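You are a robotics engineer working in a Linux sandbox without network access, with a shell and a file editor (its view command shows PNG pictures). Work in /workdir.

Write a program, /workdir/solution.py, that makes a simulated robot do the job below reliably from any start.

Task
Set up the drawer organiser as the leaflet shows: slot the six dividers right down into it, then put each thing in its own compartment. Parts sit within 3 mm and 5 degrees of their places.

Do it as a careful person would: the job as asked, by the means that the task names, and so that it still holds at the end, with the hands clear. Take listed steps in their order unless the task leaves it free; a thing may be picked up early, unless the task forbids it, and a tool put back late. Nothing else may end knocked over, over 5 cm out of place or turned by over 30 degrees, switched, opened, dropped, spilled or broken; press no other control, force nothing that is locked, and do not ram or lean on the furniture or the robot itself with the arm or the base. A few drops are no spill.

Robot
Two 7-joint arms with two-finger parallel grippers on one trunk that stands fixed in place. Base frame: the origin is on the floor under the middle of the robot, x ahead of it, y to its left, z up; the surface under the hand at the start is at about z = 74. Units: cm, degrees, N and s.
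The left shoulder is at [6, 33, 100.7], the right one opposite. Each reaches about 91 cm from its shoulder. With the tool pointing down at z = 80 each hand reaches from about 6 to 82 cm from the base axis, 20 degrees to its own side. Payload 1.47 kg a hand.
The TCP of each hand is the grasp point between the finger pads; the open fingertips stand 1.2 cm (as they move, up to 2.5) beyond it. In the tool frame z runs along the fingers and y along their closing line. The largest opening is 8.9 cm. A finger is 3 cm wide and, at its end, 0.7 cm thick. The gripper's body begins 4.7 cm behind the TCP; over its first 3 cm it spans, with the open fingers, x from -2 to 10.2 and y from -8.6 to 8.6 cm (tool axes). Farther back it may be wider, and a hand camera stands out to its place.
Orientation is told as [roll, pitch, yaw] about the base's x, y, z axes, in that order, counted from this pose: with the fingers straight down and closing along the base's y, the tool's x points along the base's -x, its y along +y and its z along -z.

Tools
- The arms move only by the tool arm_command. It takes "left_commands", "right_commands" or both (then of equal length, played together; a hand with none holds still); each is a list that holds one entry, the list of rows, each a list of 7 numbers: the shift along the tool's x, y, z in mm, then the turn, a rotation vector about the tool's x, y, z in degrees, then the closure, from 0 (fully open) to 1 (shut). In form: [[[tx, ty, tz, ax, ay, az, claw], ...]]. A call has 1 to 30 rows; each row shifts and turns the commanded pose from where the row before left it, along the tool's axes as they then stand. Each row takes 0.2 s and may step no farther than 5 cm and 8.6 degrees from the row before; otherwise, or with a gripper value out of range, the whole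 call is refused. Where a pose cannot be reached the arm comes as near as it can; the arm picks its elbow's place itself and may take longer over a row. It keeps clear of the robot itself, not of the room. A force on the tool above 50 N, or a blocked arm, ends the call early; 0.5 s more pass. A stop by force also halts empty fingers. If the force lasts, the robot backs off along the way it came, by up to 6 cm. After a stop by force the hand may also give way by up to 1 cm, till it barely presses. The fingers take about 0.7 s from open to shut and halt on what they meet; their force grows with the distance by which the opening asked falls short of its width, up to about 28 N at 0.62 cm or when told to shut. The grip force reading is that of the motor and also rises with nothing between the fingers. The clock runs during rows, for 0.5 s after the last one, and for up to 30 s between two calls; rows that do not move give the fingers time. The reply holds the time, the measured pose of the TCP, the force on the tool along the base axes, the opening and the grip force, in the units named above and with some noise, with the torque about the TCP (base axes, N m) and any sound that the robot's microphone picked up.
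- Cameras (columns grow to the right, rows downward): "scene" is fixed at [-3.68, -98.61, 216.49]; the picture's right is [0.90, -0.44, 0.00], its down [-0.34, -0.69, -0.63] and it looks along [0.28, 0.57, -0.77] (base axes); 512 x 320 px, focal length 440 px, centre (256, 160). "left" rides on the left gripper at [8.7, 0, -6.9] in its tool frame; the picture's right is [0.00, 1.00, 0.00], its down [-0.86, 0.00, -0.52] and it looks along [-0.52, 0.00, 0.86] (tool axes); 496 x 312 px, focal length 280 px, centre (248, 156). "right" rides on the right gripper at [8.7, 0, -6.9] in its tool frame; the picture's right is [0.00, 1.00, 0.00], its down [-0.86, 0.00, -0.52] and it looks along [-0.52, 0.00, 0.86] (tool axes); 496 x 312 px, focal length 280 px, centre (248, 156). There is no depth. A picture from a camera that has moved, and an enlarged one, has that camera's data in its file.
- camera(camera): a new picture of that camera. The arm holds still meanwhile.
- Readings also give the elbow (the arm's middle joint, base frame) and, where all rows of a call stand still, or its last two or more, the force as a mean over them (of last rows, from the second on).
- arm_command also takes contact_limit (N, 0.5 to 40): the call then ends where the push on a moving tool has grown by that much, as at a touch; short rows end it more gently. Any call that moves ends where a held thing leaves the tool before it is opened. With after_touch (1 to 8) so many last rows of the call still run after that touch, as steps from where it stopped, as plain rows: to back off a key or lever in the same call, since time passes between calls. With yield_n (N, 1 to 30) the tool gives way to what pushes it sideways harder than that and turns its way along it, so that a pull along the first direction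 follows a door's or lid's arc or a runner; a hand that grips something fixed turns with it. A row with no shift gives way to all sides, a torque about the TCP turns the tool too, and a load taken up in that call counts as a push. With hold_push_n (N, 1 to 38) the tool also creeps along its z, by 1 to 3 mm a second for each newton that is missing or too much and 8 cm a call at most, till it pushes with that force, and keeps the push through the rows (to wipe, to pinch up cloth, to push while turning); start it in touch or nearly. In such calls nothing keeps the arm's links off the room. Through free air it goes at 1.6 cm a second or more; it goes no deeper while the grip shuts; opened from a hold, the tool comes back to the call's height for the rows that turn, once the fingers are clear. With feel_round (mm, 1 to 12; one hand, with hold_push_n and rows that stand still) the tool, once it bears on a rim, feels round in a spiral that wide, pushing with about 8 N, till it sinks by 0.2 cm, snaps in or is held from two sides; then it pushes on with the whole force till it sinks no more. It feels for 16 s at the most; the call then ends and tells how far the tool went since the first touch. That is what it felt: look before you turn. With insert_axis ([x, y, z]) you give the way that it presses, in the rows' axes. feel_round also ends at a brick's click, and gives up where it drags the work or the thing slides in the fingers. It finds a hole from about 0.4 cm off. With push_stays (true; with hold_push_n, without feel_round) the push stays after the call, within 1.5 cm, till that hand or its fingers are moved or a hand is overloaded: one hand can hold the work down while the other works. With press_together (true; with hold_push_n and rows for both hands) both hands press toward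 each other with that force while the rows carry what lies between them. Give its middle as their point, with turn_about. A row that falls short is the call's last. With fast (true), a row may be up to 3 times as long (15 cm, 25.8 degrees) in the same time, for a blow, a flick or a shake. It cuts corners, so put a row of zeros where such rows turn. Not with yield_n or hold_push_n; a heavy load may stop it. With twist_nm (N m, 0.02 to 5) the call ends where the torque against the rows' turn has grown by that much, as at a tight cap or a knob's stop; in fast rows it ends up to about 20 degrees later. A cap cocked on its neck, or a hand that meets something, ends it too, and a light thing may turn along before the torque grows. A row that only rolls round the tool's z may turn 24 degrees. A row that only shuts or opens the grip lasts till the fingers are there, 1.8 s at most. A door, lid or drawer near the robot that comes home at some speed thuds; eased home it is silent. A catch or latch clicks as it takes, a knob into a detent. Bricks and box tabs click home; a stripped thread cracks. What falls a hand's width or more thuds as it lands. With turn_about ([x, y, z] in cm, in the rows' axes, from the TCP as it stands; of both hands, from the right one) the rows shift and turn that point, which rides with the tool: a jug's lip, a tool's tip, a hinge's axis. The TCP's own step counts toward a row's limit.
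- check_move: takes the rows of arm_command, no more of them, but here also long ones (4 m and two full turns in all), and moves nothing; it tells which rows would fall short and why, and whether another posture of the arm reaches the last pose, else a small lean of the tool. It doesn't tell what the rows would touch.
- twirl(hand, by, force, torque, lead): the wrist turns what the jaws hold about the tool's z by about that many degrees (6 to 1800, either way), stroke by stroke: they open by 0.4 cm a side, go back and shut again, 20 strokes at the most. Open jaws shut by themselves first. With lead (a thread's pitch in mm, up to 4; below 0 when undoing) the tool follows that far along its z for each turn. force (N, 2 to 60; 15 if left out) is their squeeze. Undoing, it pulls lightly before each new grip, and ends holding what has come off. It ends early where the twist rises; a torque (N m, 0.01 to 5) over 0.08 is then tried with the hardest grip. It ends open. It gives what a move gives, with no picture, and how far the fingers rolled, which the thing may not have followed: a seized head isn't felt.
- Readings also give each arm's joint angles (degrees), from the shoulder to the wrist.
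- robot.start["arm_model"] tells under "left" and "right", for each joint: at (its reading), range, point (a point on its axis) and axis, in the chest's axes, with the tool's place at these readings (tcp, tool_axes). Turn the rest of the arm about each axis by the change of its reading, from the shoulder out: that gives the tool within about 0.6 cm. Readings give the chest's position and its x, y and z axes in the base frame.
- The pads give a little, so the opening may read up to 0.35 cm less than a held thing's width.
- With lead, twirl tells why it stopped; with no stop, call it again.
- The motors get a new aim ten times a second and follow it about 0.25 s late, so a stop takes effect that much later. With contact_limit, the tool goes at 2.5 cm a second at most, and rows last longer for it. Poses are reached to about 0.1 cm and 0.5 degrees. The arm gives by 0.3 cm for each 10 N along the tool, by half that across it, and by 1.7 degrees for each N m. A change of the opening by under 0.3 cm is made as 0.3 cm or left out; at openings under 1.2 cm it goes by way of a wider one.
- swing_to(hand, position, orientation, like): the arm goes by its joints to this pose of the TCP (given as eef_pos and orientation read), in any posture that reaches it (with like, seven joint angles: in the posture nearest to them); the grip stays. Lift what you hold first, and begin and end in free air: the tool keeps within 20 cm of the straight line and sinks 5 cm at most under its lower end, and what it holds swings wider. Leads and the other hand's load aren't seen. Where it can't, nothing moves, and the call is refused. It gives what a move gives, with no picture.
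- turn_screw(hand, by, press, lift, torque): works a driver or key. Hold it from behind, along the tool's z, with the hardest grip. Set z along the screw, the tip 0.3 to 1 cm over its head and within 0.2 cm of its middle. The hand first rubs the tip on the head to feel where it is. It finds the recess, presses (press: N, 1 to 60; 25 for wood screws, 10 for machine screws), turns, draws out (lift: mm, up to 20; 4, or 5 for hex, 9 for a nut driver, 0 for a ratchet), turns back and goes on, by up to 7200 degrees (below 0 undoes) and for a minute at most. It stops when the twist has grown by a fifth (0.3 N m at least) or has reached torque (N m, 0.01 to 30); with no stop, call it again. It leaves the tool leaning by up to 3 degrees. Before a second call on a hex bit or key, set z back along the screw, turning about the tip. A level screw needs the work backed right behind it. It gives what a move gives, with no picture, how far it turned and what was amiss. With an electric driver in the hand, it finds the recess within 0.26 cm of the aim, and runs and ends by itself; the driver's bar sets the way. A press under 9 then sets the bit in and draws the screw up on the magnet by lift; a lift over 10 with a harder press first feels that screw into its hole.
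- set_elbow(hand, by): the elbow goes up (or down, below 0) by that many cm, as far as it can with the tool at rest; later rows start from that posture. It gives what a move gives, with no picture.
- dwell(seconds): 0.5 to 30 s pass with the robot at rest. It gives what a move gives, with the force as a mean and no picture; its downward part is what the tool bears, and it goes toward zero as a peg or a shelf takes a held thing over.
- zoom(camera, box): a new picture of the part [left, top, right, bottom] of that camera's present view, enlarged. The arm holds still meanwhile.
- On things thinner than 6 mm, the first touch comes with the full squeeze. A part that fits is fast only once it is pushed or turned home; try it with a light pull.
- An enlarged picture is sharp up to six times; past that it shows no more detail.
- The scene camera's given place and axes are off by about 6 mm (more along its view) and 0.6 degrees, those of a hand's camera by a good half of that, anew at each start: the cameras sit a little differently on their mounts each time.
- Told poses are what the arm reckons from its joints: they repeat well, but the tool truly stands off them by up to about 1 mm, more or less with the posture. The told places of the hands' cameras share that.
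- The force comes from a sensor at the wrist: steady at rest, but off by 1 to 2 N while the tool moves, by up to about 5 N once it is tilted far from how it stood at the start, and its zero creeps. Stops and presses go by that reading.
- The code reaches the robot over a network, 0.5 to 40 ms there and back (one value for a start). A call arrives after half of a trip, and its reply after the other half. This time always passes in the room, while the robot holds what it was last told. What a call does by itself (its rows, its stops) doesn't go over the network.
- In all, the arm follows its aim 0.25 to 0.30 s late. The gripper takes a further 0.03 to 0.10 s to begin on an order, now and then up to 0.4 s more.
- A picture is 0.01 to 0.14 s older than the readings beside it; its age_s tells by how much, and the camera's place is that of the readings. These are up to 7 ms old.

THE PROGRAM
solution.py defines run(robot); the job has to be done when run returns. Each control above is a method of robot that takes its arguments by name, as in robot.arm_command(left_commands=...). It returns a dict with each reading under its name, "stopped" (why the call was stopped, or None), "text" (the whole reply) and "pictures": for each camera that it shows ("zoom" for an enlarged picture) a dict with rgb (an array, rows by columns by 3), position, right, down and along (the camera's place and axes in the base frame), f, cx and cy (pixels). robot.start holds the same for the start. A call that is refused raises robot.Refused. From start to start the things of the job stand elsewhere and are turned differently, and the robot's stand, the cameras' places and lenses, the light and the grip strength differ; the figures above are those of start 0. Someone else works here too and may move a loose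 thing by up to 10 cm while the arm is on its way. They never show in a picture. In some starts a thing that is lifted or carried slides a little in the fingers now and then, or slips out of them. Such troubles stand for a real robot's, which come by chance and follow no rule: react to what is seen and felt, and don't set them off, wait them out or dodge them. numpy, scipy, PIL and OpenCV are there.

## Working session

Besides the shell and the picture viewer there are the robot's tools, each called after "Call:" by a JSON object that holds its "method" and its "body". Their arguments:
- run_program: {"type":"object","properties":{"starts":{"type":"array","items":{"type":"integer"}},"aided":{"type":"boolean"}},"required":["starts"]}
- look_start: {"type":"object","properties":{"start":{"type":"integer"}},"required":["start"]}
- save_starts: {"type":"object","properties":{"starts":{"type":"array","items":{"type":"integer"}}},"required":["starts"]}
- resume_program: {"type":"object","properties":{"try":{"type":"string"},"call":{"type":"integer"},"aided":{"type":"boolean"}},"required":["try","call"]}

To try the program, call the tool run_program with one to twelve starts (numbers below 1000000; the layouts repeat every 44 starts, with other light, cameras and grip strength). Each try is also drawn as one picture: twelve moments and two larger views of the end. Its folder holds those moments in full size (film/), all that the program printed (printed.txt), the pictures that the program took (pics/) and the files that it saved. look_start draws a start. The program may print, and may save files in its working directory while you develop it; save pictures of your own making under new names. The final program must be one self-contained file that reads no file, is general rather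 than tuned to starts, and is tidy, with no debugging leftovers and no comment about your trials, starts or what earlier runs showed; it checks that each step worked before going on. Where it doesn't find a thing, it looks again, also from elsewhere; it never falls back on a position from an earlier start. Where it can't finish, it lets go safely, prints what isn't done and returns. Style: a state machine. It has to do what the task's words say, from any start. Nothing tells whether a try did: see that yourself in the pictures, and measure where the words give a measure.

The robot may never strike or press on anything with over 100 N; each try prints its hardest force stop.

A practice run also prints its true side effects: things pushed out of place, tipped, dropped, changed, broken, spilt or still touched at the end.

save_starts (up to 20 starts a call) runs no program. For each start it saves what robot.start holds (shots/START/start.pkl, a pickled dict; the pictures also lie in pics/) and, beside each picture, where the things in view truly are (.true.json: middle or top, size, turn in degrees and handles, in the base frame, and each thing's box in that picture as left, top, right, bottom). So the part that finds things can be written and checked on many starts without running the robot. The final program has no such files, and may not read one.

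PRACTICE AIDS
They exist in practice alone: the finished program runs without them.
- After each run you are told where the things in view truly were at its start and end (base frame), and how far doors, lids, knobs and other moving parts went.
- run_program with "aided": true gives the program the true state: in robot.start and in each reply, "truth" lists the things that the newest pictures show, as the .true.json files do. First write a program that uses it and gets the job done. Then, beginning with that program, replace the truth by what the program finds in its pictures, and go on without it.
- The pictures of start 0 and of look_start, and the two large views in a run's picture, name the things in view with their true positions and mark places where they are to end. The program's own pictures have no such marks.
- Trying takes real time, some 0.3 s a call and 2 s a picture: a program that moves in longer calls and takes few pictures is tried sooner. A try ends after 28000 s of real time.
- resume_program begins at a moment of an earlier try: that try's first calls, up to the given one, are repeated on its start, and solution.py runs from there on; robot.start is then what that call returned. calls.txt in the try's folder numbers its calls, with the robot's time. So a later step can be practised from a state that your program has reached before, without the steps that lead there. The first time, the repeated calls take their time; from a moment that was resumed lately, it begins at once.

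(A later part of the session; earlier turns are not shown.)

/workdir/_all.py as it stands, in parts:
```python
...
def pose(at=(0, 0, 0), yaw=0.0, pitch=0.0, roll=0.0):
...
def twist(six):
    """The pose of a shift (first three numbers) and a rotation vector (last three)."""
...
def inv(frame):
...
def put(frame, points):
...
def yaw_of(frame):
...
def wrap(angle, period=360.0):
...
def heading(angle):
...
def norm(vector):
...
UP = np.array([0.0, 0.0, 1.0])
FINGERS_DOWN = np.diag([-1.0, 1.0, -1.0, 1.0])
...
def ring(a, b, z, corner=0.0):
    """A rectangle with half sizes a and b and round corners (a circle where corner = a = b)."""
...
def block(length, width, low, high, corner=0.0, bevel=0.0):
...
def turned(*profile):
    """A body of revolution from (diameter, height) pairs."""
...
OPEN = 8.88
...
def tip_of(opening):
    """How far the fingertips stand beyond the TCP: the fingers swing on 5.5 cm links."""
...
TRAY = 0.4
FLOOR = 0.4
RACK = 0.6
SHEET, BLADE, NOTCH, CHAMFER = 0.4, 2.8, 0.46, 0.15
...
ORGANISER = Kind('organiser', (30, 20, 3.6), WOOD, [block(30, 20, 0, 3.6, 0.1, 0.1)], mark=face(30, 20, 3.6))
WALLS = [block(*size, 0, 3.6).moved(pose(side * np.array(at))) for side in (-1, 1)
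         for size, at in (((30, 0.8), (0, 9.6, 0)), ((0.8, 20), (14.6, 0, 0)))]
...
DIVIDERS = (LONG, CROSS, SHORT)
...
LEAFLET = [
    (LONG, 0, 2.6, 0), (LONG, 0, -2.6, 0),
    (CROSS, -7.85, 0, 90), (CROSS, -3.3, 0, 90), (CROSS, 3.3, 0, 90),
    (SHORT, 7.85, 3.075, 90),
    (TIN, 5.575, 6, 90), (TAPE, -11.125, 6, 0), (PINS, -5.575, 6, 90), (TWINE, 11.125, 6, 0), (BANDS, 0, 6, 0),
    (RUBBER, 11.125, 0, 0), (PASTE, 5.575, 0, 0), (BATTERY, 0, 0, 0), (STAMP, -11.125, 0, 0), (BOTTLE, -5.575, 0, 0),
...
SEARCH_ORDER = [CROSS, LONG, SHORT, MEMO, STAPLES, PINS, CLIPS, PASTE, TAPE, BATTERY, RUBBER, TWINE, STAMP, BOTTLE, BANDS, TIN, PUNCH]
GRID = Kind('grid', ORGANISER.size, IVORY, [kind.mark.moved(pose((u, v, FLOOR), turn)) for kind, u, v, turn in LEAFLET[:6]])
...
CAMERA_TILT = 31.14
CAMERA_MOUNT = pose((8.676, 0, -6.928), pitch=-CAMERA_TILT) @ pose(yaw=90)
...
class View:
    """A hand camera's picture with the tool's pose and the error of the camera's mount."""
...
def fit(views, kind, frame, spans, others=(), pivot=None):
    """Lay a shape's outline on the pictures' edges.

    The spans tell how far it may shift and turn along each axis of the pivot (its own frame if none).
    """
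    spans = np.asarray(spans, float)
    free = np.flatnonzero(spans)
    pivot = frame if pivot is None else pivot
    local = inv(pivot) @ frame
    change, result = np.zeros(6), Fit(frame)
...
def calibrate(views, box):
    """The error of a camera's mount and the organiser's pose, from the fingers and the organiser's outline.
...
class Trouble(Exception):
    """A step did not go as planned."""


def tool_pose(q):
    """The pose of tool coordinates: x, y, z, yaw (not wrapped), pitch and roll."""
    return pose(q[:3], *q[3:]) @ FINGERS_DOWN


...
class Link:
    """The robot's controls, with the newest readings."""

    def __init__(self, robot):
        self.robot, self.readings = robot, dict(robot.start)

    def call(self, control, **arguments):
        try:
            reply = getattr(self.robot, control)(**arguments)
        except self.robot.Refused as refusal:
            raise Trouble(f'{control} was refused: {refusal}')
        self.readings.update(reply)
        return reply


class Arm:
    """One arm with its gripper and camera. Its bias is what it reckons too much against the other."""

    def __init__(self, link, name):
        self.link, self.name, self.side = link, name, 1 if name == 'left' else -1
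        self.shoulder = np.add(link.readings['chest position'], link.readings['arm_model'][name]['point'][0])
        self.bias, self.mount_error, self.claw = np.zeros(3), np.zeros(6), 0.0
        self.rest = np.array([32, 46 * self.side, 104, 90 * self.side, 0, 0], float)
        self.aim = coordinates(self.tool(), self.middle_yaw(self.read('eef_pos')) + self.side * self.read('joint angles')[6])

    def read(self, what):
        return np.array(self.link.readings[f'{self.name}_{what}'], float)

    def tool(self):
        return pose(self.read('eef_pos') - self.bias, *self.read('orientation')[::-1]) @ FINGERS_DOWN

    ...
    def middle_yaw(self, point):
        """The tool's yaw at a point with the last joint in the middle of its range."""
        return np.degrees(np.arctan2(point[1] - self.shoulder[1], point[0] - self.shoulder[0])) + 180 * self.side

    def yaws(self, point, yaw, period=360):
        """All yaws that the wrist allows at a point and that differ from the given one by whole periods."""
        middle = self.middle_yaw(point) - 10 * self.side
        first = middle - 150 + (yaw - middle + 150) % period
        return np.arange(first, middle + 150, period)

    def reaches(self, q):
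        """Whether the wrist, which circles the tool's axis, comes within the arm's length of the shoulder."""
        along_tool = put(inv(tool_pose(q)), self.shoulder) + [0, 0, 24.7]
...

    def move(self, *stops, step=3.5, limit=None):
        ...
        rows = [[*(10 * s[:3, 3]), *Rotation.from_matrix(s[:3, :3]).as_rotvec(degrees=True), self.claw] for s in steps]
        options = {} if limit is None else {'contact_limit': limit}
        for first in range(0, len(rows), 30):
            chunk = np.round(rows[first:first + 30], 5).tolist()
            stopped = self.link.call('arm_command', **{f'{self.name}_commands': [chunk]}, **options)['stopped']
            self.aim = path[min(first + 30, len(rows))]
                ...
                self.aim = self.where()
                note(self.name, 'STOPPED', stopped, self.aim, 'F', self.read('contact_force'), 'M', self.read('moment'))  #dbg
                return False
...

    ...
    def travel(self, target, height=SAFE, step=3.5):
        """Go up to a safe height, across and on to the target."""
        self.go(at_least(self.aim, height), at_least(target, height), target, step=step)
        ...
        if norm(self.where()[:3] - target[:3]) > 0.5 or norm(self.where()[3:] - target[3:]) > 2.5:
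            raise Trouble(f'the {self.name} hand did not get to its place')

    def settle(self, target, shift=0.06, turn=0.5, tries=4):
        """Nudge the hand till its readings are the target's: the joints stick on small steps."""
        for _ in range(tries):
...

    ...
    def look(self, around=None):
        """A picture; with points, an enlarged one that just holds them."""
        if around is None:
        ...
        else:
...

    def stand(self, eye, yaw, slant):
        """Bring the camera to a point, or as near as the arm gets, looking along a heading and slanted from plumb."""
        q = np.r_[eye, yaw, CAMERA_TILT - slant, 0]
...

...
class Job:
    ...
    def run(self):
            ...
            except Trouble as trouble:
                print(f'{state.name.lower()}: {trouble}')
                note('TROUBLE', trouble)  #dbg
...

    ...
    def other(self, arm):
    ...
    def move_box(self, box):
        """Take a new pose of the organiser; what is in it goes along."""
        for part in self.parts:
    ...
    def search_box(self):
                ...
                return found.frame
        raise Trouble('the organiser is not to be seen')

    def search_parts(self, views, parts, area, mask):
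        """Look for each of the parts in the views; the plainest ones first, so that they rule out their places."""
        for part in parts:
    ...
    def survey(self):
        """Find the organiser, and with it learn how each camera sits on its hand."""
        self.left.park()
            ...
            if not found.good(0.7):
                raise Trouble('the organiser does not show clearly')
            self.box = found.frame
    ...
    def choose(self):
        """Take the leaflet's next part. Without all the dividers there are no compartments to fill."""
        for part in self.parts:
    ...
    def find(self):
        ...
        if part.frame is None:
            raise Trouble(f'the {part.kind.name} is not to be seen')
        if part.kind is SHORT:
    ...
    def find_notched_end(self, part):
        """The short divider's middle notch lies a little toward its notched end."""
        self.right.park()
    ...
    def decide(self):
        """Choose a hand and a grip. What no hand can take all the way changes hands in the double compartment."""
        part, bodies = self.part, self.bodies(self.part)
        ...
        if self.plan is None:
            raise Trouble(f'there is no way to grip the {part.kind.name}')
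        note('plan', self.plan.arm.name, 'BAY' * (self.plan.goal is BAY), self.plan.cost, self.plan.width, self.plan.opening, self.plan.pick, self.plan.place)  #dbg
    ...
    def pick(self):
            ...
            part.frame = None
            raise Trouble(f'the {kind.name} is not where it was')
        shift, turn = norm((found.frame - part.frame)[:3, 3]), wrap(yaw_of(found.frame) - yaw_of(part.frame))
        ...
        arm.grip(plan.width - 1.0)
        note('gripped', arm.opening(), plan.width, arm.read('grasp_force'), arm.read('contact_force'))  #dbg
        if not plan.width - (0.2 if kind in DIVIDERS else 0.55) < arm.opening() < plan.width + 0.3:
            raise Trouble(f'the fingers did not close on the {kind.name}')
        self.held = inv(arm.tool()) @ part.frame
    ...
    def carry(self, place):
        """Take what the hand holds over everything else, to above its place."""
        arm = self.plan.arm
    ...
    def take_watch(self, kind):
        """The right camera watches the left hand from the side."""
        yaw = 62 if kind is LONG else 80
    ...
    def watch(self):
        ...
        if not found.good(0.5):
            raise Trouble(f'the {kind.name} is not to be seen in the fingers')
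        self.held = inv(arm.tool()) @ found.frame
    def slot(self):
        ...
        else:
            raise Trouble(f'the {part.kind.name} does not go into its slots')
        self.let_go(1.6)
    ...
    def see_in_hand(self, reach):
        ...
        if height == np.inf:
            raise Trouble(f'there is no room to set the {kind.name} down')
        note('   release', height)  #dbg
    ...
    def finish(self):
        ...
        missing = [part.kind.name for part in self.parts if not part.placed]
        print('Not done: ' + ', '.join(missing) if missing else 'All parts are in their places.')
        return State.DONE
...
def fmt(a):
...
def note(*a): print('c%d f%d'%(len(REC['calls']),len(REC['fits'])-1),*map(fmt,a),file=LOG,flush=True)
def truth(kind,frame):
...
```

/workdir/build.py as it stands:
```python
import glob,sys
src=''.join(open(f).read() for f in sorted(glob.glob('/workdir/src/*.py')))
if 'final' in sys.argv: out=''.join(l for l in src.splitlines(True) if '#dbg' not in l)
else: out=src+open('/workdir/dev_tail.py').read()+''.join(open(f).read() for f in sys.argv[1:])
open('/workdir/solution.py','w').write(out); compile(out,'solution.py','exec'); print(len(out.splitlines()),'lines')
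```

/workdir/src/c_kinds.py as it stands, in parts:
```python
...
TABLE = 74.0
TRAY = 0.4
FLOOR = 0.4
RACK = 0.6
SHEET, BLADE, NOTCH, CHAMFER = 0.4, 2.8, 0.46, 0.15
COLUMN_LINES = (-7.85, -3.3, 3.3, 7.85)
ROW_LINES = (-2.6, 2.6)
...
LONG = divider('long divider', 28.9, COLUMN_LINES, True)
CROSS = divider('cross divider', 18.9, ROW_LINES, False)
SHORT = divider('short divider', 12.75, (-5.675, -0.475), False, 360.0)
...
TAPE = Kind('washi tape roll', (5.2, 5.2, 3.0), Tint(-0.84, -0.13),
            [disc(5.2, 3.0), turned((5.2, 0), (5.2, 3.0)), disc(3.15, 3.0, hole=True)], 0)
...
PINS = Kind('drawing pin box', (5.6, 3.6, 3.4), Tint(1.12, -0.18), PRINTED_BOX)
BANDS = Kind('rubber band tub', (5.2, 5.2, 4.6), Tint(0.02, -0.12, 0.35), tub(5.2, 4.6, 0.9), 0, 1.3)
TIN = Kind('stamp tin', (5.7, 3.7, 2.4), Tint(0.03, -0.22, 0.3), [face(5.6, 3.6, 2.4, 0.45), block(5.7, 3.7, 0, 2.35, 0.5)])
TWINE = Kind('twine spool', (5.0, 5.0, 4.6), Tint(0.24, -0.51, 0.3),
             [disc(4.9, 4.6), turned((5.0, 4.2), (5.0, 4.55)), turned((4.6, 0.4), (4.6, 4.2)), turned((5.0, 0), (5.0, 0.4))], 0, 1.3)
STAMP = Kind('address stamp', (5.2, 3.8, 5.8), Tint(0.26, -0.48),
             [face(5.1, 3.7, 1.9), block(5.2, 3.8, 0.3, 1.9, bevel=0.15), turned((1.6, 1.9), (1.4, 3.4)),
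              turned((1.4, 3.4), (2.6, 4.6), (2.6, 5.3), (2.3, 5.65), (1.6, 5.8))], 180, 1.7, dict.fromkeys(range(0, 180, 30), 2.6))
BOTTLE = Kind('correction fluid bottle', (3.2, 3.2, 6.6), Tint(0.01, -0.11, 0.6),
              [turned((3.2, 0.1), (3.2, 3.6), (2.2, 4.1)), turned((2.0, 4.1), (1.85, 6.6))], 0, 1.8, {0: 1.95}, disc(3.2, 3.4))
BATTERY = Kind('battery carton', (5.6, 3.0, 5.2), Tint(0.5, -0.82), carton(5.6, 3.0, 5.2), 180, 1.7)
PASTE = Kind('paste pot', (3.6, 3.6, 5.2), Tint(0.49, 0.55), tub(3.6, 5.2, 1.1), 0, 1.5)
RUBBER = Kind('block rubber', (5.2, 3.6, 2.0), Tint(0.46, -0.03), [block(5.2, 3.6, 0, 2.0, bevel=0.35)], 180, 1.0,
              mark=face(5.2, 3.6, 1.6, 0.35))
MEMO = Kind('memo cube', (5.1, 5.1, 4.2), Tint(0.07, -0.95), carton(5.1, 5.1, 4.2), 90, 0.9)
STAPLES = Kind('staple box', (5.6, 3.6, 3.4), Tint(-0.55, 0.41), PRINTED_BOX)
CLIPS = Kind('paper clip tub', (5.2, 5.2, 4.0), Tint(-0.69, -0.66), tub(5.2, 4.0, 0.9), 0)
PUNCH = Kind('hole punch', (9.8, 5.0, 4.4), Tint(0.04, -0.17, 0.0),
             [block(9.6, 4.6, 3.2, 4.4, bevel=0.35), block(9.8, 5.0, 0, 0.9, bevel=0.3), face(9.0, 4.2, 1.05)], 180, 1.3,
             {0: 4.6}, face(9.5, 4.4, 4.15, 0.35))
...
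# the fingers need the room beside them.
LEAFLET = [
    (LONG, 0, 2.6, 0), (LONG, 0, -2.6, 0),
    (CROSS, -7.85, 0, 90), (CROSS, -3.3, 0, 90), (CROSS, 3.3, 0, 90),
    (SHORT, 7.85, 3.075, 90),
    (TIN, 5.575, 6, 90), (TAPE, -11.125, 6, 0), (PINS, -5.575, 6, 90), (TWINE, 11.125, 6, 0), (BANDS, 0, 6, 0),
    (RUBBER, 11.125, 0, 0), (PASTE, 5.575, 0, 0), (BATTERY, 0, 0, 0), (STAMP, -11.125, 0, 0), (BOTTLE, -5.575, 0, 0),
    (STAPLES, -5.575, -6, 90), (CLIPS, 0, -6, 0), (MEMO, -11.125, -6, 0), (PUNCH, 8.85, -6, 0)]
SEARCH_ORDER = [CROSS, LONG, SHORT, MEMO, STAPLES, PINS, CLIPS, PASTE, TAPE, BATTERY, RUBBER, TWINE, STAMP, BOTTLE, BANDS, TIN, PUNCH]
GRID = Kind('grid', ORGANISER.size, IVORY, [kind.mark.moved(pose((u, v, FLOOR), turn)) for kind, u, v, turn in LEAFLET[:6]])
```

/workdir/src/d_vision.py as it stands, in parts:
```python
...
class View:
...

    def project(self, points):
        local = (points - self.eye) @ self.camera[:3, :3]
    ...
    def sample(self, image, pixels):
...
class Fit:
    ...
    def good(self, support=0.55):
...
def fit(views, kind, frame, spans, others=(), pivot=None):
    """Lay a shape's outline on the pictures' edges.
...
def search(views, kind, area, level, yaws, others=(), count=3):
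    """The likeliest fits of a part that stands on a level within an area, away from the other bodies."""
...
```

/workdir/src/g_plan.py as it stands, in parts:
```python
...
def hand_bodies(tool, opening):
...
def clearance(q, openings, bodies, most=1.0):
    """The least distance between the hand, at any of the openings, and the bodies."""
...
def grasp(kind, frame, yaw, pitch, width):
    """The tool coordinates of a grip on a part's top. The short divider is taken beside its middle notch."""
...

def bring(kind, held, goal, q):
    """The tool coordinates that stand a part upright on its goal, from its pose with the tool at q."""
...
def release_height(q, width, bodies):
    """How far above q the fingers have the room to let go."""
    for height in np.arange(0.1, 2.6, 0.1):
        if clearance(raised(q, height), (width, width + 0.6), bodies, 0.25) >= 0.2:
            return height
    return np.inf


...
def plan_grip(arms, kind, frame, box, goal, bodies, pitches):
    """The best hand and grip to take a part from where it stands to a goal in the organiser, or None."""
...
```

```bash
cd /workdir && python - <<'E'
import re
p='src/c_kinds.py'; s=open(p).read()
s=s.replace("FLOOR = 0.4","FLOOR = 0.5").replace("COLUMN_LINES = (-7.85, -3.3, 3.3, 7.85)","COLUMN_LINES = (-8.0, -3.2, 3.2, 8.0)")
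a=s.index("LEAFLET = ["); b=s.index("SEARCH_ORDER")
s=s[:a]+'''LEAFLET = [
    (LONG, 0, 2.6, 0), (LONG, 0, -2.6, 0),
    (CROSS, -8, 0, 90), (CROSS, -3.2, 0, 90), (CROSS, 3.2, 0, 90),
    (SHORT, 8, 3.075, 90),
    (TIN, 5.6, 6, 90), (TAPE, -11.2, 6, 0), (PINS, -5.6, 6, 90), (TWINE, 11.2, 6, 0), (BANDS, 0, 6, 0),
    (RUBBER, 11.2, 0, 0), (PASTE, 5.6, 0, 0), (BATTERY, 0, 0, 0), (STAMP, -11.2, 0, 0), (BOTTLE, -5.6, 0, 0),
    (STAPLES, -5.6, -6, 90), (CLIPS, 0, -6, 0), (MEMO, -11.2, -6, 0), (PUNCH, 8.8, -6, 0)]
'''+s[b:]
open(p,'w').write(s)
E
cat > src/f_arm.py <<'E'


# ---------------------------------------------------------------- the arms

SAFE = TABLE + 12.0
REACH = 63.3


class Trouble(Exception):
    """A step did not go as planned."""


def tool_pose(q):
    """The pose of tool coordinates: x, y, z, yaw (not wrapped), pitch and roll."""
    return pose(q[:3], *q[3:]) @ FINGERS_DOWN


def coordinates(tool, near_yaw):
    roll, pitch, yaw = Rotation.from_matrix((tool @ FINGERS_DOWN)[:3, :3]).as_euler('xyz', degrees=True)
    return np.r_[tool[:3, 3], near_yaw + wrap(yaw - near_yaw), pitch, roll]


def raised(q, by):
    return q + [0, 0, by, 0, 0, 0]


def at_least(q, z):
    return raised(q, max(0.0, z - q[2]))


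class Link:
    """The robot's controls, with the newest readings."""

    def __init__(self, robot):
        self.robot, self.readings = robot, dict(robot.start)

    def call(self, control, **arguments):
        try:
            reply = getattr(self.robot, control)(**arguments)
        except self.robot.Refused as refusal:
            raise Trouble(f'{control} was refused: {refusal}')
        self.readings.update(reply)
        return reply


class Arm:
    """One arm with its gripper and camera. Its bias is what it reckons too much against the other."""

    def __init__(self, link, name):
        self.link, self.name, self.side = link, name, 1 if name == 'left' else -1
        self.shoulder = np.add(link.readings['chest position'], link.readings['arm_model'][name]['point'][0])
        self.bias, self.mount_error, self.claw = np.zeros(3), np.zeros(6), 0.0
        self.rest = np.array([32, 46 * self.side, 104, 90 * self.side, 0, 0], float)

    def read(self, what):
        return np.array(self.link.readings[f'{self.name}_{what}'], float)

    def tool(self):
        return pose(self.read('eef_pos') - self.bias, *self.read('orientation')[::-1]) @ FINGERS_DOWN

    def where(self):
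        return coordinates(self.tool(), self.middle_yaw(self.read('eef_pos')) + self.side * self.read('joint angles')[6])

    def is_at(self, q, shift=0.5, turn=2.0):
        error = q - self.where()
        return norm(error[:3]) <= shift and norm(error[3:]) <= turn

    def opening(self):
        return float(self.read('width'))

    def holds(self):
        """Whether something keeps the fingers from the opening that was asked."""
        return self.opening() > (1 - self.claw) * OPEN + 0.2

    def middle_yaw(self, point):
        """The tool's yaw at a point with the last joint in the middle of its range."""
        return np.degrees(np.arctan2(point[1] - self.shoulder[1], point[0] - self.shoulder[0])) + 180 * self.side

    def yaws(self, point, yaw, period=360):
        """All yaws that the wrist allows at a point and that differ from the given one by whole periods."""
        middle = self.middle_yaw(point) - 10 * self.side
        first = middle - 150 + (yaw - middle + 150) % period
        return np.arange(first, middle + 150, period)

    def reaches(self, q):
        """Whether the wrist, which circles the tool's axis, comes within the arm's length of the shoulder."""
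        along_tool = put(inv(tool_pose(q)), self.shoulder) + [0, 0, 24.7]
        return np.hypot(along_tool[2], norm(along_tool[:2]) - 7.6) < REACH

    def move(self, *stops, step=3.5, limit=None):
        """Go straight from stop to stop, easing in and out. Gives the reason if the move ended early."""
        path = [self.where()]
        for stop in stops:
            start, way = path[-1], stop - path[-1]
            span = max(norm(way[:3]) / step, norm(way[3:]) / min(7.5, 5 * step))
            if span > 1e-3:
                count = int(np.ceil(span)) + 2 * (span > 1)
                shares = np.cumsum([min(k + 1, count - k, 3) for k in range(count)])
                path += [start + way * share / shares[-1] for share in shares]
        path += [path[-1]] * 2
        steps = [inv(tool_pose(a)) @ tool_pose(b) for a, b in zip(path, path[1:])]
        rows = [[*(10 * s[:3, 3]), *Rotation.from_matrix(s[:3, :3]).as_rotvec(degrees=True), self.claw] for s in steps]
        options = {} if limit is None else {'contact_limit': limit}
        for first in range(0, len(rows), 30):
            chunk = np.round(rows[first:first + 30], 5).tolist()
            stopped = self.link.call('arm_command', **{f'{self.name}_commands': [chunk]}, **options)['stopped']
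            if stopped:
                note(self.name, 'STOPPED', stopped, self.where(), 'F', self.read('contact_force'), 'M', self.read('moment'), 'w', self.opening())  #dbg
                return stopped
        return None

    def go(self, *stops, **options):
        stopped = self.move(*stops, **options)
        if stopped:
            raise Trouble(f'the {self.name} hand was stopped: {stopped}')

    def rise(self, by, step=0.5):
        self.go(raised(self.where(), by), step=step)

    def travel(self, target, height=SAFE, step=3.5):
        """Go up to a safe height, across and on to the target."""
        self.go(at_least(self.where(), height), at_least(target, height), target, step=step)
        note(self.name, 'at', self.where(), 'err', self.where() - target, self.read('joint angles').astype(int), 'elbow', self.read('elbow').astype(int))  #dbg
        if not self.is_at(target):
            self.go(target, step=step)
        if not self.is_at(target):
            self.untwist()
            raise Trouble(f'the {self.name} hand did not get to its place')

    def settle(self, target, shift=0.06, turn=0.5, tries=4):
        """Nudge the hand till its readings are the target's: the joints stick on small steps."""
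        for _ in range(tries):
            error = target - self.where()
            if norm(error[:2]) <= shift and abs(error[2]) <= 0.1 and abs(error[3]) <= turn and norm(error[4:]) <= 2 * turn:
                break
            self.go(target)
        note('   settled', _, target - self.where())  #dbg

    def grip(self, opening):
        self.claw = float(np.clip(1 - opening / OPEN, 0, 1))
        self.link.call('arm_command', **{f'{self.name}_commands': [[[0, 0, 0, 0, 0, 0, self.claw]] * 3]})

    def untwist(self):
        """Over many moves the elbow wanders to one side; bring it back over the line of the arm."""
        joints = self.read('joint angles')
        if abs(joints[2]) > 100 and not self.holds():
            self.go(at_least(self.where(), SAFE + 9))
            bearing = self.middle_yaw(self.read('eef_pos')) - 180 * self.side
            before = self.where(), self.link.readings['t']  #dbg
            self.link.call('swing_to', hand=self.name, position=self.read('eef_pos').tolist(), orientation=self.read('orientation').tolist(),
                           like=[-self.side * bearing, 0, 0, 110, 0, 70, joints[6]])
            note(self.name, 'UNTWIST', joints.astype(int), self.read('joint angles').astype(int), self.where() - before[0], self.link.readings['t'] - before[1])  #dbg

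    def park(self):
        if not self.is_at(self.rest, 2, 5):
            self.travel(self.rest)

    def look(self, around=None):
        """A picture; with points, an enlarged one that just holds them."""
        if around is None:
            picture = self.link.call('camera', camera=self.name)['pictures'][self.name]
        else:
            whole = self.link.robot.start['pictures'][self.name]
            size = np.array(whole['rgb'].shape[1::-1])
            local = put(inv(self.tool() @ twist(self.mount_error) @ CAMERA_MOUNT), around)
            pixels = (local[:, :2] / local[:, 2:] * whole['f'] + size / 2).clip(0, size)
            half = size / 2 * np.clip((np.ptp(pixels, axis=0) / size).max() * 1.1, 1 / 3, 1)
            middle = ((pixels.min(0) + pixels.max(0)) / 2).clip(half, size - half)
            box = np.r_[middle - half, middle + half].tolist()
            picture = self.link.call('zoom', camera=self.name, box=box)['pictures']['zoom']
        return View(picture, self.read('eef_pos') - self.bias, self.opening(), self.mount_error)

    def stand(self, eye, yaw, slant):
        """Bring the camera to a point, or as near as the arm gets, looking along a heading and slanted from plumb."""
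        q = np.r_[eye, yaw, CAMERA_TILT - slant, 0]
        q[:3] -= tool_pose(q)[:3, :3] @ CAMERA_MOUNT[:3, 3]
        for _ in range(60):
            if not self.reaches(q):
                q[:3] += (self.shoulder - q[:3]) / norm(self.shoulder - q[:3])
        if not self.is_at(q, 1, 3):
            self.travel(q)

    def look_from(self, eye, yaw, slant, around=None):
        self.stand(eye, yaw, slant)
        return self.look(around)
E
python - <<'E'
p='/workdir/src/g_plan.py'; s=open(p).read()
s=s.replace('''    for height in np.arange(0.1, 2.6, 0.1):
        if clearance(raised(q, height), (width, width + 0.6), bodies, 0.25) >= 0.2:
            return height
    return np.inf
''','''    height = 0.1
    while height < 2.6:
        room = clearance(raised(q, height), (width, width + 0.6), bodies, 0.25)
        if room >= 0.2:
            return height
        height += max(0.1, 0.2 - room)
    return np.inf
''')
open(p,'w').write(s)
E
```

```text
(no output)
```

```bash
cd /workdir && cat > src/h_job.py <<'E'


# ---------------------------------------------------------------- the job

BAY = pose((8.8, -6, FLOOR), 90)
ATTEMPTS = 8
PITCHES = (0, 6, -6, 12, -12, 18, -18, 24, -24)
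CARRY = 7.6

# Where the left camera stands, from the middle of the organiser's rim, with its heading and slant.
CALIBRATION_VIEWS = [((2, 0, 24), 180, 11), ((0, 9, 20), 270, 28), ((0, -9, 20), 90, 28), ((0, 0, 32), 90, 5), ((-7, 0, 22), 25, 25)]
RACK_VIEWS = [((4, 22, 30), 90, 6), ((9, 28, 32), 180, 10)]
LEFT_VIEWS = [((21, 6, 28), 180, 8), ((14, 10, 28), 90, 10)]
# The same for the right camera.
RIGHT_VIEWS = [((21, -10, 28), -180, 8), ((10, -31, 29), -180, 12), ((5, -26, 29), -90, 12), ((-4, -31, 29), -40, 15)]
ORGANISER_VIEWS = [((2, -6, 24), -180, 8), ((2, 6, 24), -180, 8), ((0, -4, 26), -270, 10)]


class State(Enum):
    SURVEY = auto()
    CHOOSE = auto()
    FIND = auto()
    DECIDE = auto()
    PICK = auto()
    SLOT = auto()
    PLACE = auto()
    CHECK = auto()
    NUDGE = auto()
    RECOVER = auto()
    INSPECT = auto()
    FINISH = auto()
    DONE = auto()


@dataclass(eq=False)
class Part:
    kind: Kind
    goal: np.ndarray            # in the organiser
    frame: np.ndarray = None    # where it was last seen, if that is known
    placed: bool = False
    attempts: int = 0


def spin_of(kind, sweep):
    """The turn that moves a part's ends by so much."""
    return min(10.0, np.degrees(2 * sweep / kind.size[0])) if kind.period else 0.0


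class Job:
    def __init__(self, robot):
        link = Link(robot)
        self.left, self.right = self.arms = Arm(link, 'left'), Arm(link, 'right')
        self.parts = [Part(kind, pose((u, v, FLOOR), turn)) for kind, u, v, turn in LEAFLET]
        self.box = self.part = self.plan = self.held = self.seen_held = None
        self.inspections = 0

    def run(self):
        state = State.SURVEY
        while state is not State.DONE:
            try:
                note('==', state.name, self.part and self.part.kind.name, self.left.link.readings['t'])  #dbg
                state = getattr(self, state.name.lower())()
            except Trouble as trouble:
                print(f'{state.name.lower()}: {trouble}')
                note('TROUBLE', trouble)  #dbg
                state = State.FINISH if state in (State.SURVEY, State.RECOVER) else State.DONE if state is State.FINISH else State.RECOVER

    # ------------------------------------------------------------ what is where

    def bodies(self, *but):
        parts = [(part.kind.solids, part.frame) for part in self.parts if part.frame is not None and part not in but]
        return [(WALLS, self.box), *parts]

    def rim(self):
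        return put(self.box, (0, 0, ORGANISER.size[2]))

    def other(self, arm):
        return self.right if arm is self.left else self.left

    def inside(self, frame):
        return bool((np.abs(put(inv(self.box), frame[:3, 3])[:2]) < (15, 10)).all())

    def error(self, part):
        """How far a part is off its place, and by how much it is turned."""
        off = inv(self.box @ part.goal) @ part.frame
        return norm(off[:2, 3]), abs(wrap(yaw_of(off), part.kind.period)) if part.kind.period else 0.0

    def tour(self, arm, stands, middle):
        self.other(arm).park()
        arm.grip(OPEN)
        return [arm.look_from(middle + eye, yaw, slant) for eye, yaw, slant in stands]

    def move_box(self, box):
        """Take a new pose of the organiser; what is in it goes along."""
        for part in self.parts:
            if part.frame is not None and self.inside(part.frame):
                part.frame = box @ inv(self.box) @ part.frame
        self.box = box

    def track_box(self, views, kind, others):
        """Follow the organiser, which may slide, by its rim or by the grid of its dividers."""
        found = fit(views, kind, self.box, (0.6, 0.6, 0, 0, 0, 1.5), others)
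        note('   track', inv(self.box) @ found.frame, found.support, found.points)  #dbg
        if not found.good(0.45):
            raise Trouble('the organiser is not where it was')
        self.move_box(found.frame)

    def track_grid(self, views, *more):
        things = [(solids, frame) for solids, frame in self.bodies() if not any(solids is kind.solids for kind in DIVIDERS)]
        self.track_box(views, GRID, [*things, *more])

    def search_box(self):
        for eye in ((52, 8, 120), (44, 0, 125), (58, 18, 120)):
            views = self.tour(self.left, [(eye, 180, 5)], np.zeros(3))
            score, found = search(views, ORGANISER, (20, 85, -40, 50), TABLE, np.arange(-120, -59, 2))[0]
            note('box', score, found)  #dbg
            if score > 0.3 and found.good(0.4):
                return found.frame
        raise Trouble('the organiser is not to be seen')

    def search_parts(self, views, parts, area, mask):
        """Look for each of the parts in the views; the plainest ones first, so that they rule out their places."""
        for part in parts:
            part.before = part.frame  #dbg
            part.frame = None
        for part in sorted(parts, key=lambda part: SEARCH_ORDER.index(part.kind)):
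            kind = part.kind
            level, yaws = (RACK, np.arange(-10, 11)) if kind in DIVIDERS else (TRAY, np.arange(0, kind.period or 1, 10))
            score, found = search(views, kind, area, TABLE + level, yaws, mask + self.bodies()[1:])[0]
            note('search', kind.name, score, found, truth(kind, found.frame), '' if part.before is None else ('moved', norm((found.frame - part.before)[:2, 3])))  #dbg
            if score * found.support > 0.12:
                part.frame = found.frame

    # ------------------------------------------------------------ the states

    def survey(self):
        """Find the organiser, and with it learn how each camera sits on its hand."""
        self.left.park()
        self.box = self.search_box()
        boxes = []
        for arm in self.arms[::-1]:
            stands = [((x, y * arm.side, z), yaw * arm.side, slant) for (x, y, z), yaw, slant in CALIBRATION_VIEWS]
            arm.mount_error, found = calibrate(self.tour(arm, stands, self.rim()), self.box)
            note(arm.name, found)  #dbg
            if not found.good(0.7):
                raise Trouble('the organiser does not show clearly')
            self.box = found.frame
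            boxes.append(found.frame)
        middle = (boxes[0][:3, 3] + boxes[1][:3, 3]) / 2
        self.box = pose((*middle[:2], TABLE), (yaw_of(boxes[0]) + yaw_of(boxes[1])) / 2)
        for arm, box in zip(self.arms[::-1], boxes):
            arm.bias = box[:3, 3] - self.box[:3, 3]
        return State.CHOOSE

    def choose(self):
        """Take the leaflet's next part. Without all the dividers there are no compartments to fill."""
        for part in self.parts:
            if not part.placed and part.attempts < ATTEMPTS:
                self.part = part
                return State.FIND
            if not part.placed and part.kind in DIVIDERS:
                return State.FINISH
        return State.INSPECT

    def find(self):
        part, (x, y, _) = self.part, self.rim()
        if part.frame is None:
            loose = [other for other in self.parts if not other.placed and (other.kind in DIVIDERS) == (part.kind in DIVIDERS)]
            if part.kind in DIVIDERS:
                self.search_parts(self.tour(self.left, RACK_VIEWS, self.rim()), loose, (x - 22, x + 32, y + 13, y + 48), [(ORGANISER.solids, self.box)])
            else:
                views = self.tour(self.left, LEFT_VIEWS, self.rim()) + self.tour(self.right, RIGHT_VIEWS, self.rim())
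                self.search_parts(views, loose, (x - 22, x + 32, y - 56, y + 28), [(ORGANISER.solids, self.box)])
                if part.frame is None:
                    views += self.tour(self.right, ORGANISER_VIEWS, self.rim())
                    self.search_parts(views, [part], (x - 22, x + 32, y - 56, y + 28), [])
        if part.frame is None:
            part.attempts += 3  #dbg
            raise Trouble(f'the {part.kind.name} is not to be seen')
        if part.kind is SHORT:
            self.find_notched_end(part)
        return State.DECIDE

    def find_notched_end(self, part):
        """The short divider's middle notch lies a little toward its notched end."""
        self.right.park()
        view = self.left.look_from(put(part.frame, (0, 0, 19)) + (0, 14, 0), 270, 38, put(part.frame, SHORT.solids[0].points))
        found = fit([view], SHORT, part.frame, (0.4, 0.3, 0, 0, 0, 1), self.bodies(part))
        side = np.sign(put(inv(found.frame), view.eye)[1]) * SHEET / 2
        spots = put(found.frame, [(x, side, 0.8) for x in (-0.475, 0.475, -1.6, 1.6)])
        colours = view.sample(cv2.blur(view.lab, (3, 3)), view.project(spots))
        notched, plain = np.linalg.norm(colours[:2] - colours[2:].mean(0), axis=1)
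        note('notch', notched, plain, found)  #dbg
        part.frame = found.frame @ pose(yaw=0 if notched > plain else 180)

    def decide(self):
        """Choose a hand and a grip. What no hand can take all the way changes hands in the double compartment."""
        part, bodies = self.part, self.bodies(self.part)
        if part.kind in DIVIDERS:
            self.plan = plan_grip([self.left], part.kind, part.frame, self.box, part.goal, [], PITCHES)
        else:
            self.plan = plan_grip(self.arms, part.kind, part.frame, self.box, part.goal, bodies, PITCHES[:5])
            if self.plan is None and part.kind is not PUNCH:
                self.plan = plan_grip(self.arms, part.kind, part.frame, self.box, BAY, bodies, PITCHES)
        if self.plan is None:
            part.attempts += 3  #dbg
            raise Trouble(f'there is no way to grip the {part.kind.name}')
        note('plan', self.plan.arm.name, 'BAY' * (self.plan.goal is BAY), self.plan.cost, self.plan.width, self.plan.opening, self.plan.pick, self.plan.place)  #dbg
        return State.PICK

    def pick(self):
        part, plan = self.part, self.plan
        kind, arm, others = part.kind, plan.arm, self.bodies(part)
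        if kind in DIVIDERS:
            self.take_watch(kind)
        else:
            self.other(arm).park()
        arm.untwist()
        arm.grip(plan.opening)
        arm.travel(at_least(plan.pick, SAFE))
        found = fit([arm.look()], kind, part.frame, (1.0, 1.0, 0, 0, 0, spin_of(kind, 0.5)), others)
        note('above', found, (found.frame - part.frame)[:3, 3], truth(kind, found.frame))  #dbg
        if not found.good(0.5):
            raise Trouble(f'the {kind.name} is not where it was')
        shift, turn = norm((found.frame - part.frame)[:3, 3]), wrap(yaw_of(found.frame) - yaw_of(part.frame))
        part.frame = found.frame
        if shift > 0.4 or abs(turn) > 5:
            part.attempts += 0.5
            return State.CHOOSE
        plan.pick = grasp(kind, part.frame, plan.pick[3] + turn * (kind.period > 0), plan.pick[4], plan.width)
        arm.go(at_least(plan.pick, SAFE), raised(plan.pick, kind.depth + 2.5))
        arm.go(plan.pick, step=0.5, limit=6)
        arm.settle(plan.pick)
        arm.grip(plan.width - 1.0)
        note('gripped', arm.opening(), plan.width, arm.read('grasp_force'), arm.read('contact_force'))  #dbg
        if not plan.width - (0.2 if kind in DIVIDERS else 0.55) < arm.opening() < plan.width + 0.3:
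            raise Trouble(f'the fingers did not close on the {kind.name}')
        self.held = squared(kind, inv(arm.tool()) @ part.frame)
        if kind not in DIVIDERS:
            self.seen_held = self.held
            self.seen_held = self.see_held(arm.look(), 0.6)
        arm.rise(1.5)
        return State.SLOT if kind in DIVIDERS else State.PLACE

    def carry(self):
        """Take what the hand holds over everything else, to above its place."""
        place = self.plan.place
        self.part.frame = None
        self.plan.arm.travel(raised(place, CARRY), place[2] + CARRY, step=2.5)

    def take_watch(self, kind):
        """The right camera watches the left hand from the side."""
        yaw = 62 if kind is LONG else 80
        self.right.stand(self.rim() - 31 * heading(yaw) + 21 * UP, yaw - 360, 55)

    def side_view(self, *more):
        """A picture from the right camera, brought into line with the left by the organiser's rim."""
        view = self.right.look(put(self.box, block(31, 21, 0, 8).points))
        view.covers += hand_bodies(self.left.tool(), self.left.opening())
        box = fit([view], ORGANISER, self.box, (0.8, 0.8, 0, 0, 0, 2), more)
        note('   side box', inv(self.box) @ box.frame, box.support)  #dbg
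        if not box.good(0.5):
            raise Trouble('the organiser is not where it was')
        view.shift(self.box @ inv(box.frame))
        return view

    def watch(self):
        """See where the organiser stands and how the divider lies in the fingers."""
        arm, kind = self.left, self.part.kind
        frame = arm.tool() @ self.held
        own = arm.look()
        self.track_box([own], ORGANISER, [(kind.solids, frame)])
        side = self.side_view((kind.solids, frame))
        found = fit([side], kind, frame, (0.8, 0, 0.6, 0, 4, 0), pivot=arm.tool())
        both = fit([side, own], kind, found.frame, (0.2, 0, 0.2, 0, 0.5, 0), pivot=arm.tool())
        note('watch', self.held, '->', inv(arm.tool()) @ found.frame, found.support, found.points, 'both', inv(arm.tool()) @ both.frame, both.support, truth(kind, both.frame))  #dbg
        if not found.good(0.5):
            raise Trouble(f'the {kind.name} is not to be seen in the fingers')
        self.held = inv(arm.tool()) @ both.frame

    def feed(self, seat):
        """Lower the divider step by step. Gives None once it is down, else the moment about the grip that held it up."""
        arm = self.left
        arm.go(raised(seat, 3.7), step=0.5)
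        arm.settle(raised(seat, 3.7), 0.03, 0.2, 5)
        force, moment = arm.read('contact_force'), arm.read('moment')
        for height in (2.7, 2.2, 1.6, 1.0, 0.35):
            arm.move(raised(arm.where(), seat[2] + height - arm.where()[2]), step=0.3, limit=8)
            push, tip = (arm.read('contact_force') - force)[2], (arm.read('moment') - moment) @ arm.tool()[:3, 1]
            note('   down', height, arm.where() - seat, 'F', arm.read('contact_force') - force, 'M', arm.read('moment') - moment, 'tip', tip)  #dbg
            if push > 4 or (push > 1.5 and abs(tip) > 0.22):
                return tip
        for _ in range(4):
            arm.move(raised(arm.where(), -0.2), step=0.2, limit=8)
            note('   floor', arm.where() - seat, 'F', arm.read('contact_force') - force, 'M', arm.read('moment') - moment)  #dbg
            if (arm.read('contact_force') - force)[2] > 2.5:
                break
        return None

    def slot(self):
        """Put a divider into its slots. An end that catches on the rim is moved inward, then to either side."""
        part, arm = self.part, self.left
        self.carry()
        arm.go(raised(self.plan.place, 4.4))
        inward = 0.0
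        for across in (0, 0, 0, 0.13, -0.13, 0, 0.2, -0.2):
            self.watch()
            seat = bring(part.kind, arm.tool() @ self.held, self.box @ part.goal, arm.where())
            seat[:3] += pose(yaw=seat[3] + 180)[:3, :3] @ (inward, across, 0)
            tip = self.feed(seat)
            if tip is None:
                break
            note('BLOCKED', tip, inward, across)  #dbg
            inward = float(np.clip(inward - 0.1 * np.sign(tip), -0.2, 0.2)) if across == 0 else 0.0
            arm.rise(seat[2] + 4.4 - arm.where()[2])
        else:
            raise Trouble(f'the {part.kind.name} does not go into its slots')
        self.let_go(1.6)
        part.frame = self.box @ part.goal
        return State.CHECK

    def let_go(self, opening):
        arm = self.plan.arm
        arm.grip(opening)
        self.held = None
        arm.go(raised(arm.where(), 2.0), at_least(raised(arm.where(), 2.0), SAFE), step=2.0)

    def see_held(self, view, reach):
        """How the thing seems to lie in the fingers. Along the line of sight this errs, but always alike."""
        kind = self.part.kind
        spans = np.multiply((0.8, 0.1, 0.8, 2, 12, 12 if kind is STAMP else 0), reach)
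        found = fit([view], kind, view.tool @ self.seen_held, spans, self.bodies(self.part), view.tool @ pose((0, 0, 1.8)))
        seen = inv(view.tool) @ found.frame
        corners = np.vstack([solid.points for solid in kind.solids])  #dbg
        px = np.linalg.norm(view.project(put(found.frame, corners)) - view.project(put(view.tool @ self.seen_held, corners)), axis=1)  #dbg
        note('in hand', self.seen_held, '->', seen, found.support, found.points, 'px', px.mean(), px.max(), truth(kind, view.tool @ self.held), 'w', view.opening)  #dbg
        if not found.good(0.4):
            raise Trouble(f'the {kind.name} is not to be seen in the fingers')
        return seen

    def follow_slip(self, view):
        """Allow for it if the thing has slid in the fingers."""
        seen = self.see_held(view, 1.0)
        corners = self.part.kind.solids[0].points
        moved = view.project(put(view.tool @ seen, corners)) - view.project(put(view.tool @ self.seen_held, corners))
        if np.linalg.norm(moved, axis=1).mean() > 2.0:
            note('SLID', seen @ inv(self.seen_held))  #dbg
            self.held, self.seen_held = seen @ inv(self.seen_held) @ self.held, seen

    def release_pose(self):
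        arm, kind = self.plan.arm, self.part.kind
        place = bring(kind, arm.tool() @ self.held, self.box @ self.plan.goal, arm.where())
        height = release_height(place, self.plan.width, self.bodies(self.part))
        note('   release', height)  #dbg
        if height == np.inf:
            raise Trouble(f'there is no room to set the {kind.name} down')
        return raised(place, height)

    def place(self):
        part, plan, arm = self.part, self.plan, self.plan.arm
        self.carry()
        view = arm.look()
        self.follow_slip(view)
        self.track_grid([view], (part.kind.solids, view.tool @ self.held))
        target = self.release_pose()
        above = raised(target, self.rim()[2] + 0.8 - (tool_pose(target) @ self.held)[2, 3])
        arm.go(raised(target, arm.where()[2] - target[2]), above, step=1.5, limit=6)
        arm.settle(above)
        arm.go(raised(target, 0.3), step=0.4, limit=4)
        self.follow_slip(arm.look())
        target = self.release_pose()
        arm.move(target, step=0.2, limit=4)
        arm.settle(target)
        self.let_go(plan.width + 0.6)
        part.frame = self.box @ plan.goal
        return State.CHECK

    def check(self):
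        """See that a divider is right down, or that a thing stands in the middle of its compartment."""
        part, arm = self.part, self.plan.arm
        kind, frame = part.kind, part.frame
        if kind in DIVIDERS:
            found = fit([self.side_view()], kind, frame, (0, 0, 0.6, 0, 2, 0), self.bodies(part))
            note('seated', inv(frame) @ found.frame, found.support, found.points, truth(kind, frame))  #dbg
            part.placed = True
            return State.CHOOSE
        arm.grip(OPEN)
        middle, yaw = put(frame, (0, 0, 3)), arm.where()[3]
        view = arm.look_from(middle + 20 * UP + 3 * heading(yaw), yaw, 9, middle + ring(5.5, 5.5, 0, 5.5))
        self.track_grid([view])
        found = fit([view], kind, part.frame, (0.8, 0.8, 0, 0, 0, spin_of(kind, 0.5)), self.bodies(part))
        off = inv(self.box @ self.plan.goal) @ found.frame
        note('checked', kind.name, arm.name, 'BAY' * (self.plan.goal is BAY), off, 'tool', pose(yaw=-yaw)[:2, :2] @ (found.frame - self.box @ self.plan.goal)[:2, 3], found.support, found.points, truth(kind, found.frame))  #dbg
        if not found.good(0.5):
            raise Trouble(f'the {kind.name} is not in its compartment')
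        part.frame = found.frame
        shift, turn = self.error(part)
        part.placed = shift < 0.22 and turn < 3
        return State.CHOOSE if part.placed or shift > 1 else State.NUDGE

    def nudge(self):
        """Slide a thing to its place with the fingertips on its top. A tall one is gripped again."""
        part, arm = self.part, self.plan.arm
        kind = part.kind
        part.attempts += 1
        if part.attempts >= ATTEMPTS or kind.size[2] > 4.5:
            return State.CHOOSE
        opening = min(kind.size[0] - 2, 4)
        yaws = arm.yaws(part.frame[:3, 3], yaw_of(part.frame) + 90, kind.period or 90)
        touches = [np.r_[put(part.frame, (0, 0, kind.size[2] + tip_of(opening))), yaw, 0, 0] for yaw in yaws]
        touch = min(touches, key=lambda q: abs(q[3] - arm.middle_yaw(q)) - 200 * clearance(q, (opening,), self.bodies(part), 0.4))
        arm.grip(opening)
        arm.travel(at_least(touch, SAFE))
        arm.go(raised(touch, 1.0), step=1.0, limit=6)
        arm.settle(raised(touch, 1.0))
        arm.move(raised(touch, -0.5), step=0.15, limit=2.5)
        start = arm.where()
        end = bring(kind, part.frame, self.box @ part.goal, start)
        note('nudge', start - touch, 'F', arm.read('contact_force'), 'by', end - start)  #dbg
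        arm.settle(end, 0.04, 0.5, 2)
        note('nudged', arm.where() - end, 'F', arm.read('contact_force'))  #dbg
        arm.go(raised(arm.where(), 1.0), at_least(arm.where(), SAFE), step=1.0)
        part.frame = self.box @ part.goal
        return State.CHECK

    def put_back(self):
        """Set what the hand holds down where it came from."""
        arm, pick = self.plan.arm, self.plan.pick
        if norm((arm.where() - pick)[:2]) > 1:
            arm.travel(raised(pick, CARRY), pick[2] + CARRY, step=2.5)
        arm.settle(raised(pick, arm.where()[2] - pick[2]))
        arm.move(pick, step=0.5, limit=4)
        self.let_go(self.plan.opening)

    def recover(self):
        """Empty the hands and lift them clear, then look again for the organiser and for all that is loose."""
        if self.held is not None and self.plan.arm.holds():
            self.put_back()
        self.held = None
        for arm in self.arms:
            if arm.where()[2] < SAFE - 0.5:
                arm.grip(min(arm.opening() + 0.8, OPEN))
                arm.go(at_least(arm.where(), SAFE), step=1.5)
        self.move_box(fit(self.tour(self.left, CALIBRATION_VIEWS[:1], self.rim()), ORGANISER, self.box, (2, 2, 0, 0, 0, 4)).frame)
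        note('   box', self.box, truth(ORGANISER, self.box))  #dbg
        self.part.attempts += 1
        self.part.frame = None
        return State.CHOOSE

    def inspect(self):
        views = self.tour(self.right, ORGANISER_VIEWS, self.rim())
        self.track_grid(views)
        for part in self.parts:
            goal = self.box @ part.goal
            found = fit(views, part.kind, goal, (0.6, 0.6, 0.6, 0, 0, spin_of(part.kind, 0.3)), self.bodies(part))
            note('final', part.kind.name, inv(goal) @ found.frame, found.support, truth(part.kind, goal))  #dbg
        return State.FINISH

    def finish(self):
        for arm in self.arms:
            arm.park()
        missing = [part.kind.name for part in self.parts if not part.placed]
        print('Not done: ' + ', '.join(missing) if missing else 'All parts are in their places.')
        return State.DONE


def run(robot):
    Job(robot).run()
E
python - <<'E'
p='/workdir/src/g_plan.py'; s=open(p).read()
s=s.replace('''def bring(''','''def squared(kind, held):
    """A part's pose in the tool once the pads have centred it and turned its sides to lie flat on them."""
    held = held.copy()
    held[1, 3] = 0
    if kind.period and kind is not STAMP:
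        across = held[1, :2]
        held = held @ pose(yaw=wrap(np.degrees(np.arctan2(across[1], across[0])), 90))
    return held


def bring(''')
open(p,'w').write(s)
p='/workdir/src/d_vision.py'; s=open(p).read()
s=s.replace('''    def project(self, points):''','''    def shift(self, correction):
        self.camera = correction @ self.camera
        self.eye = self.camera[:3, 3]

    def project(self, points):''')
open(p,'w').write(s)
E
python - <<'E'
from lib import *
h=inv(tool_pose(np.array([0,0,5,183.,10,0])))@pose((0,0,0),91); print(fmt(h),fmt(squared(PINS,h)))
# sign of the tipping moment: an upward push on the end at tool +x
T=tool_pose(np.array([0,0,0,30.,0,0])); M=np.cross(T[:3,0]*0.1,[0,0,3]); print('tip for +x end',M@T[:3,1], 'tool x',T[:3,0], pose(yaw=210)[:3,0])
E
python build.py
```

```text
<-0.87 0.00 4.92|-170.0 -0.3 -88.03> <-0.87 0.00 4.92|-170.0 0.0 -90.00>
tip for +x end 0.30000000000000004 tool x [-0.87 -0.5   0.  ] [-0.87 -0.5   0.  ]
1389 lines
```

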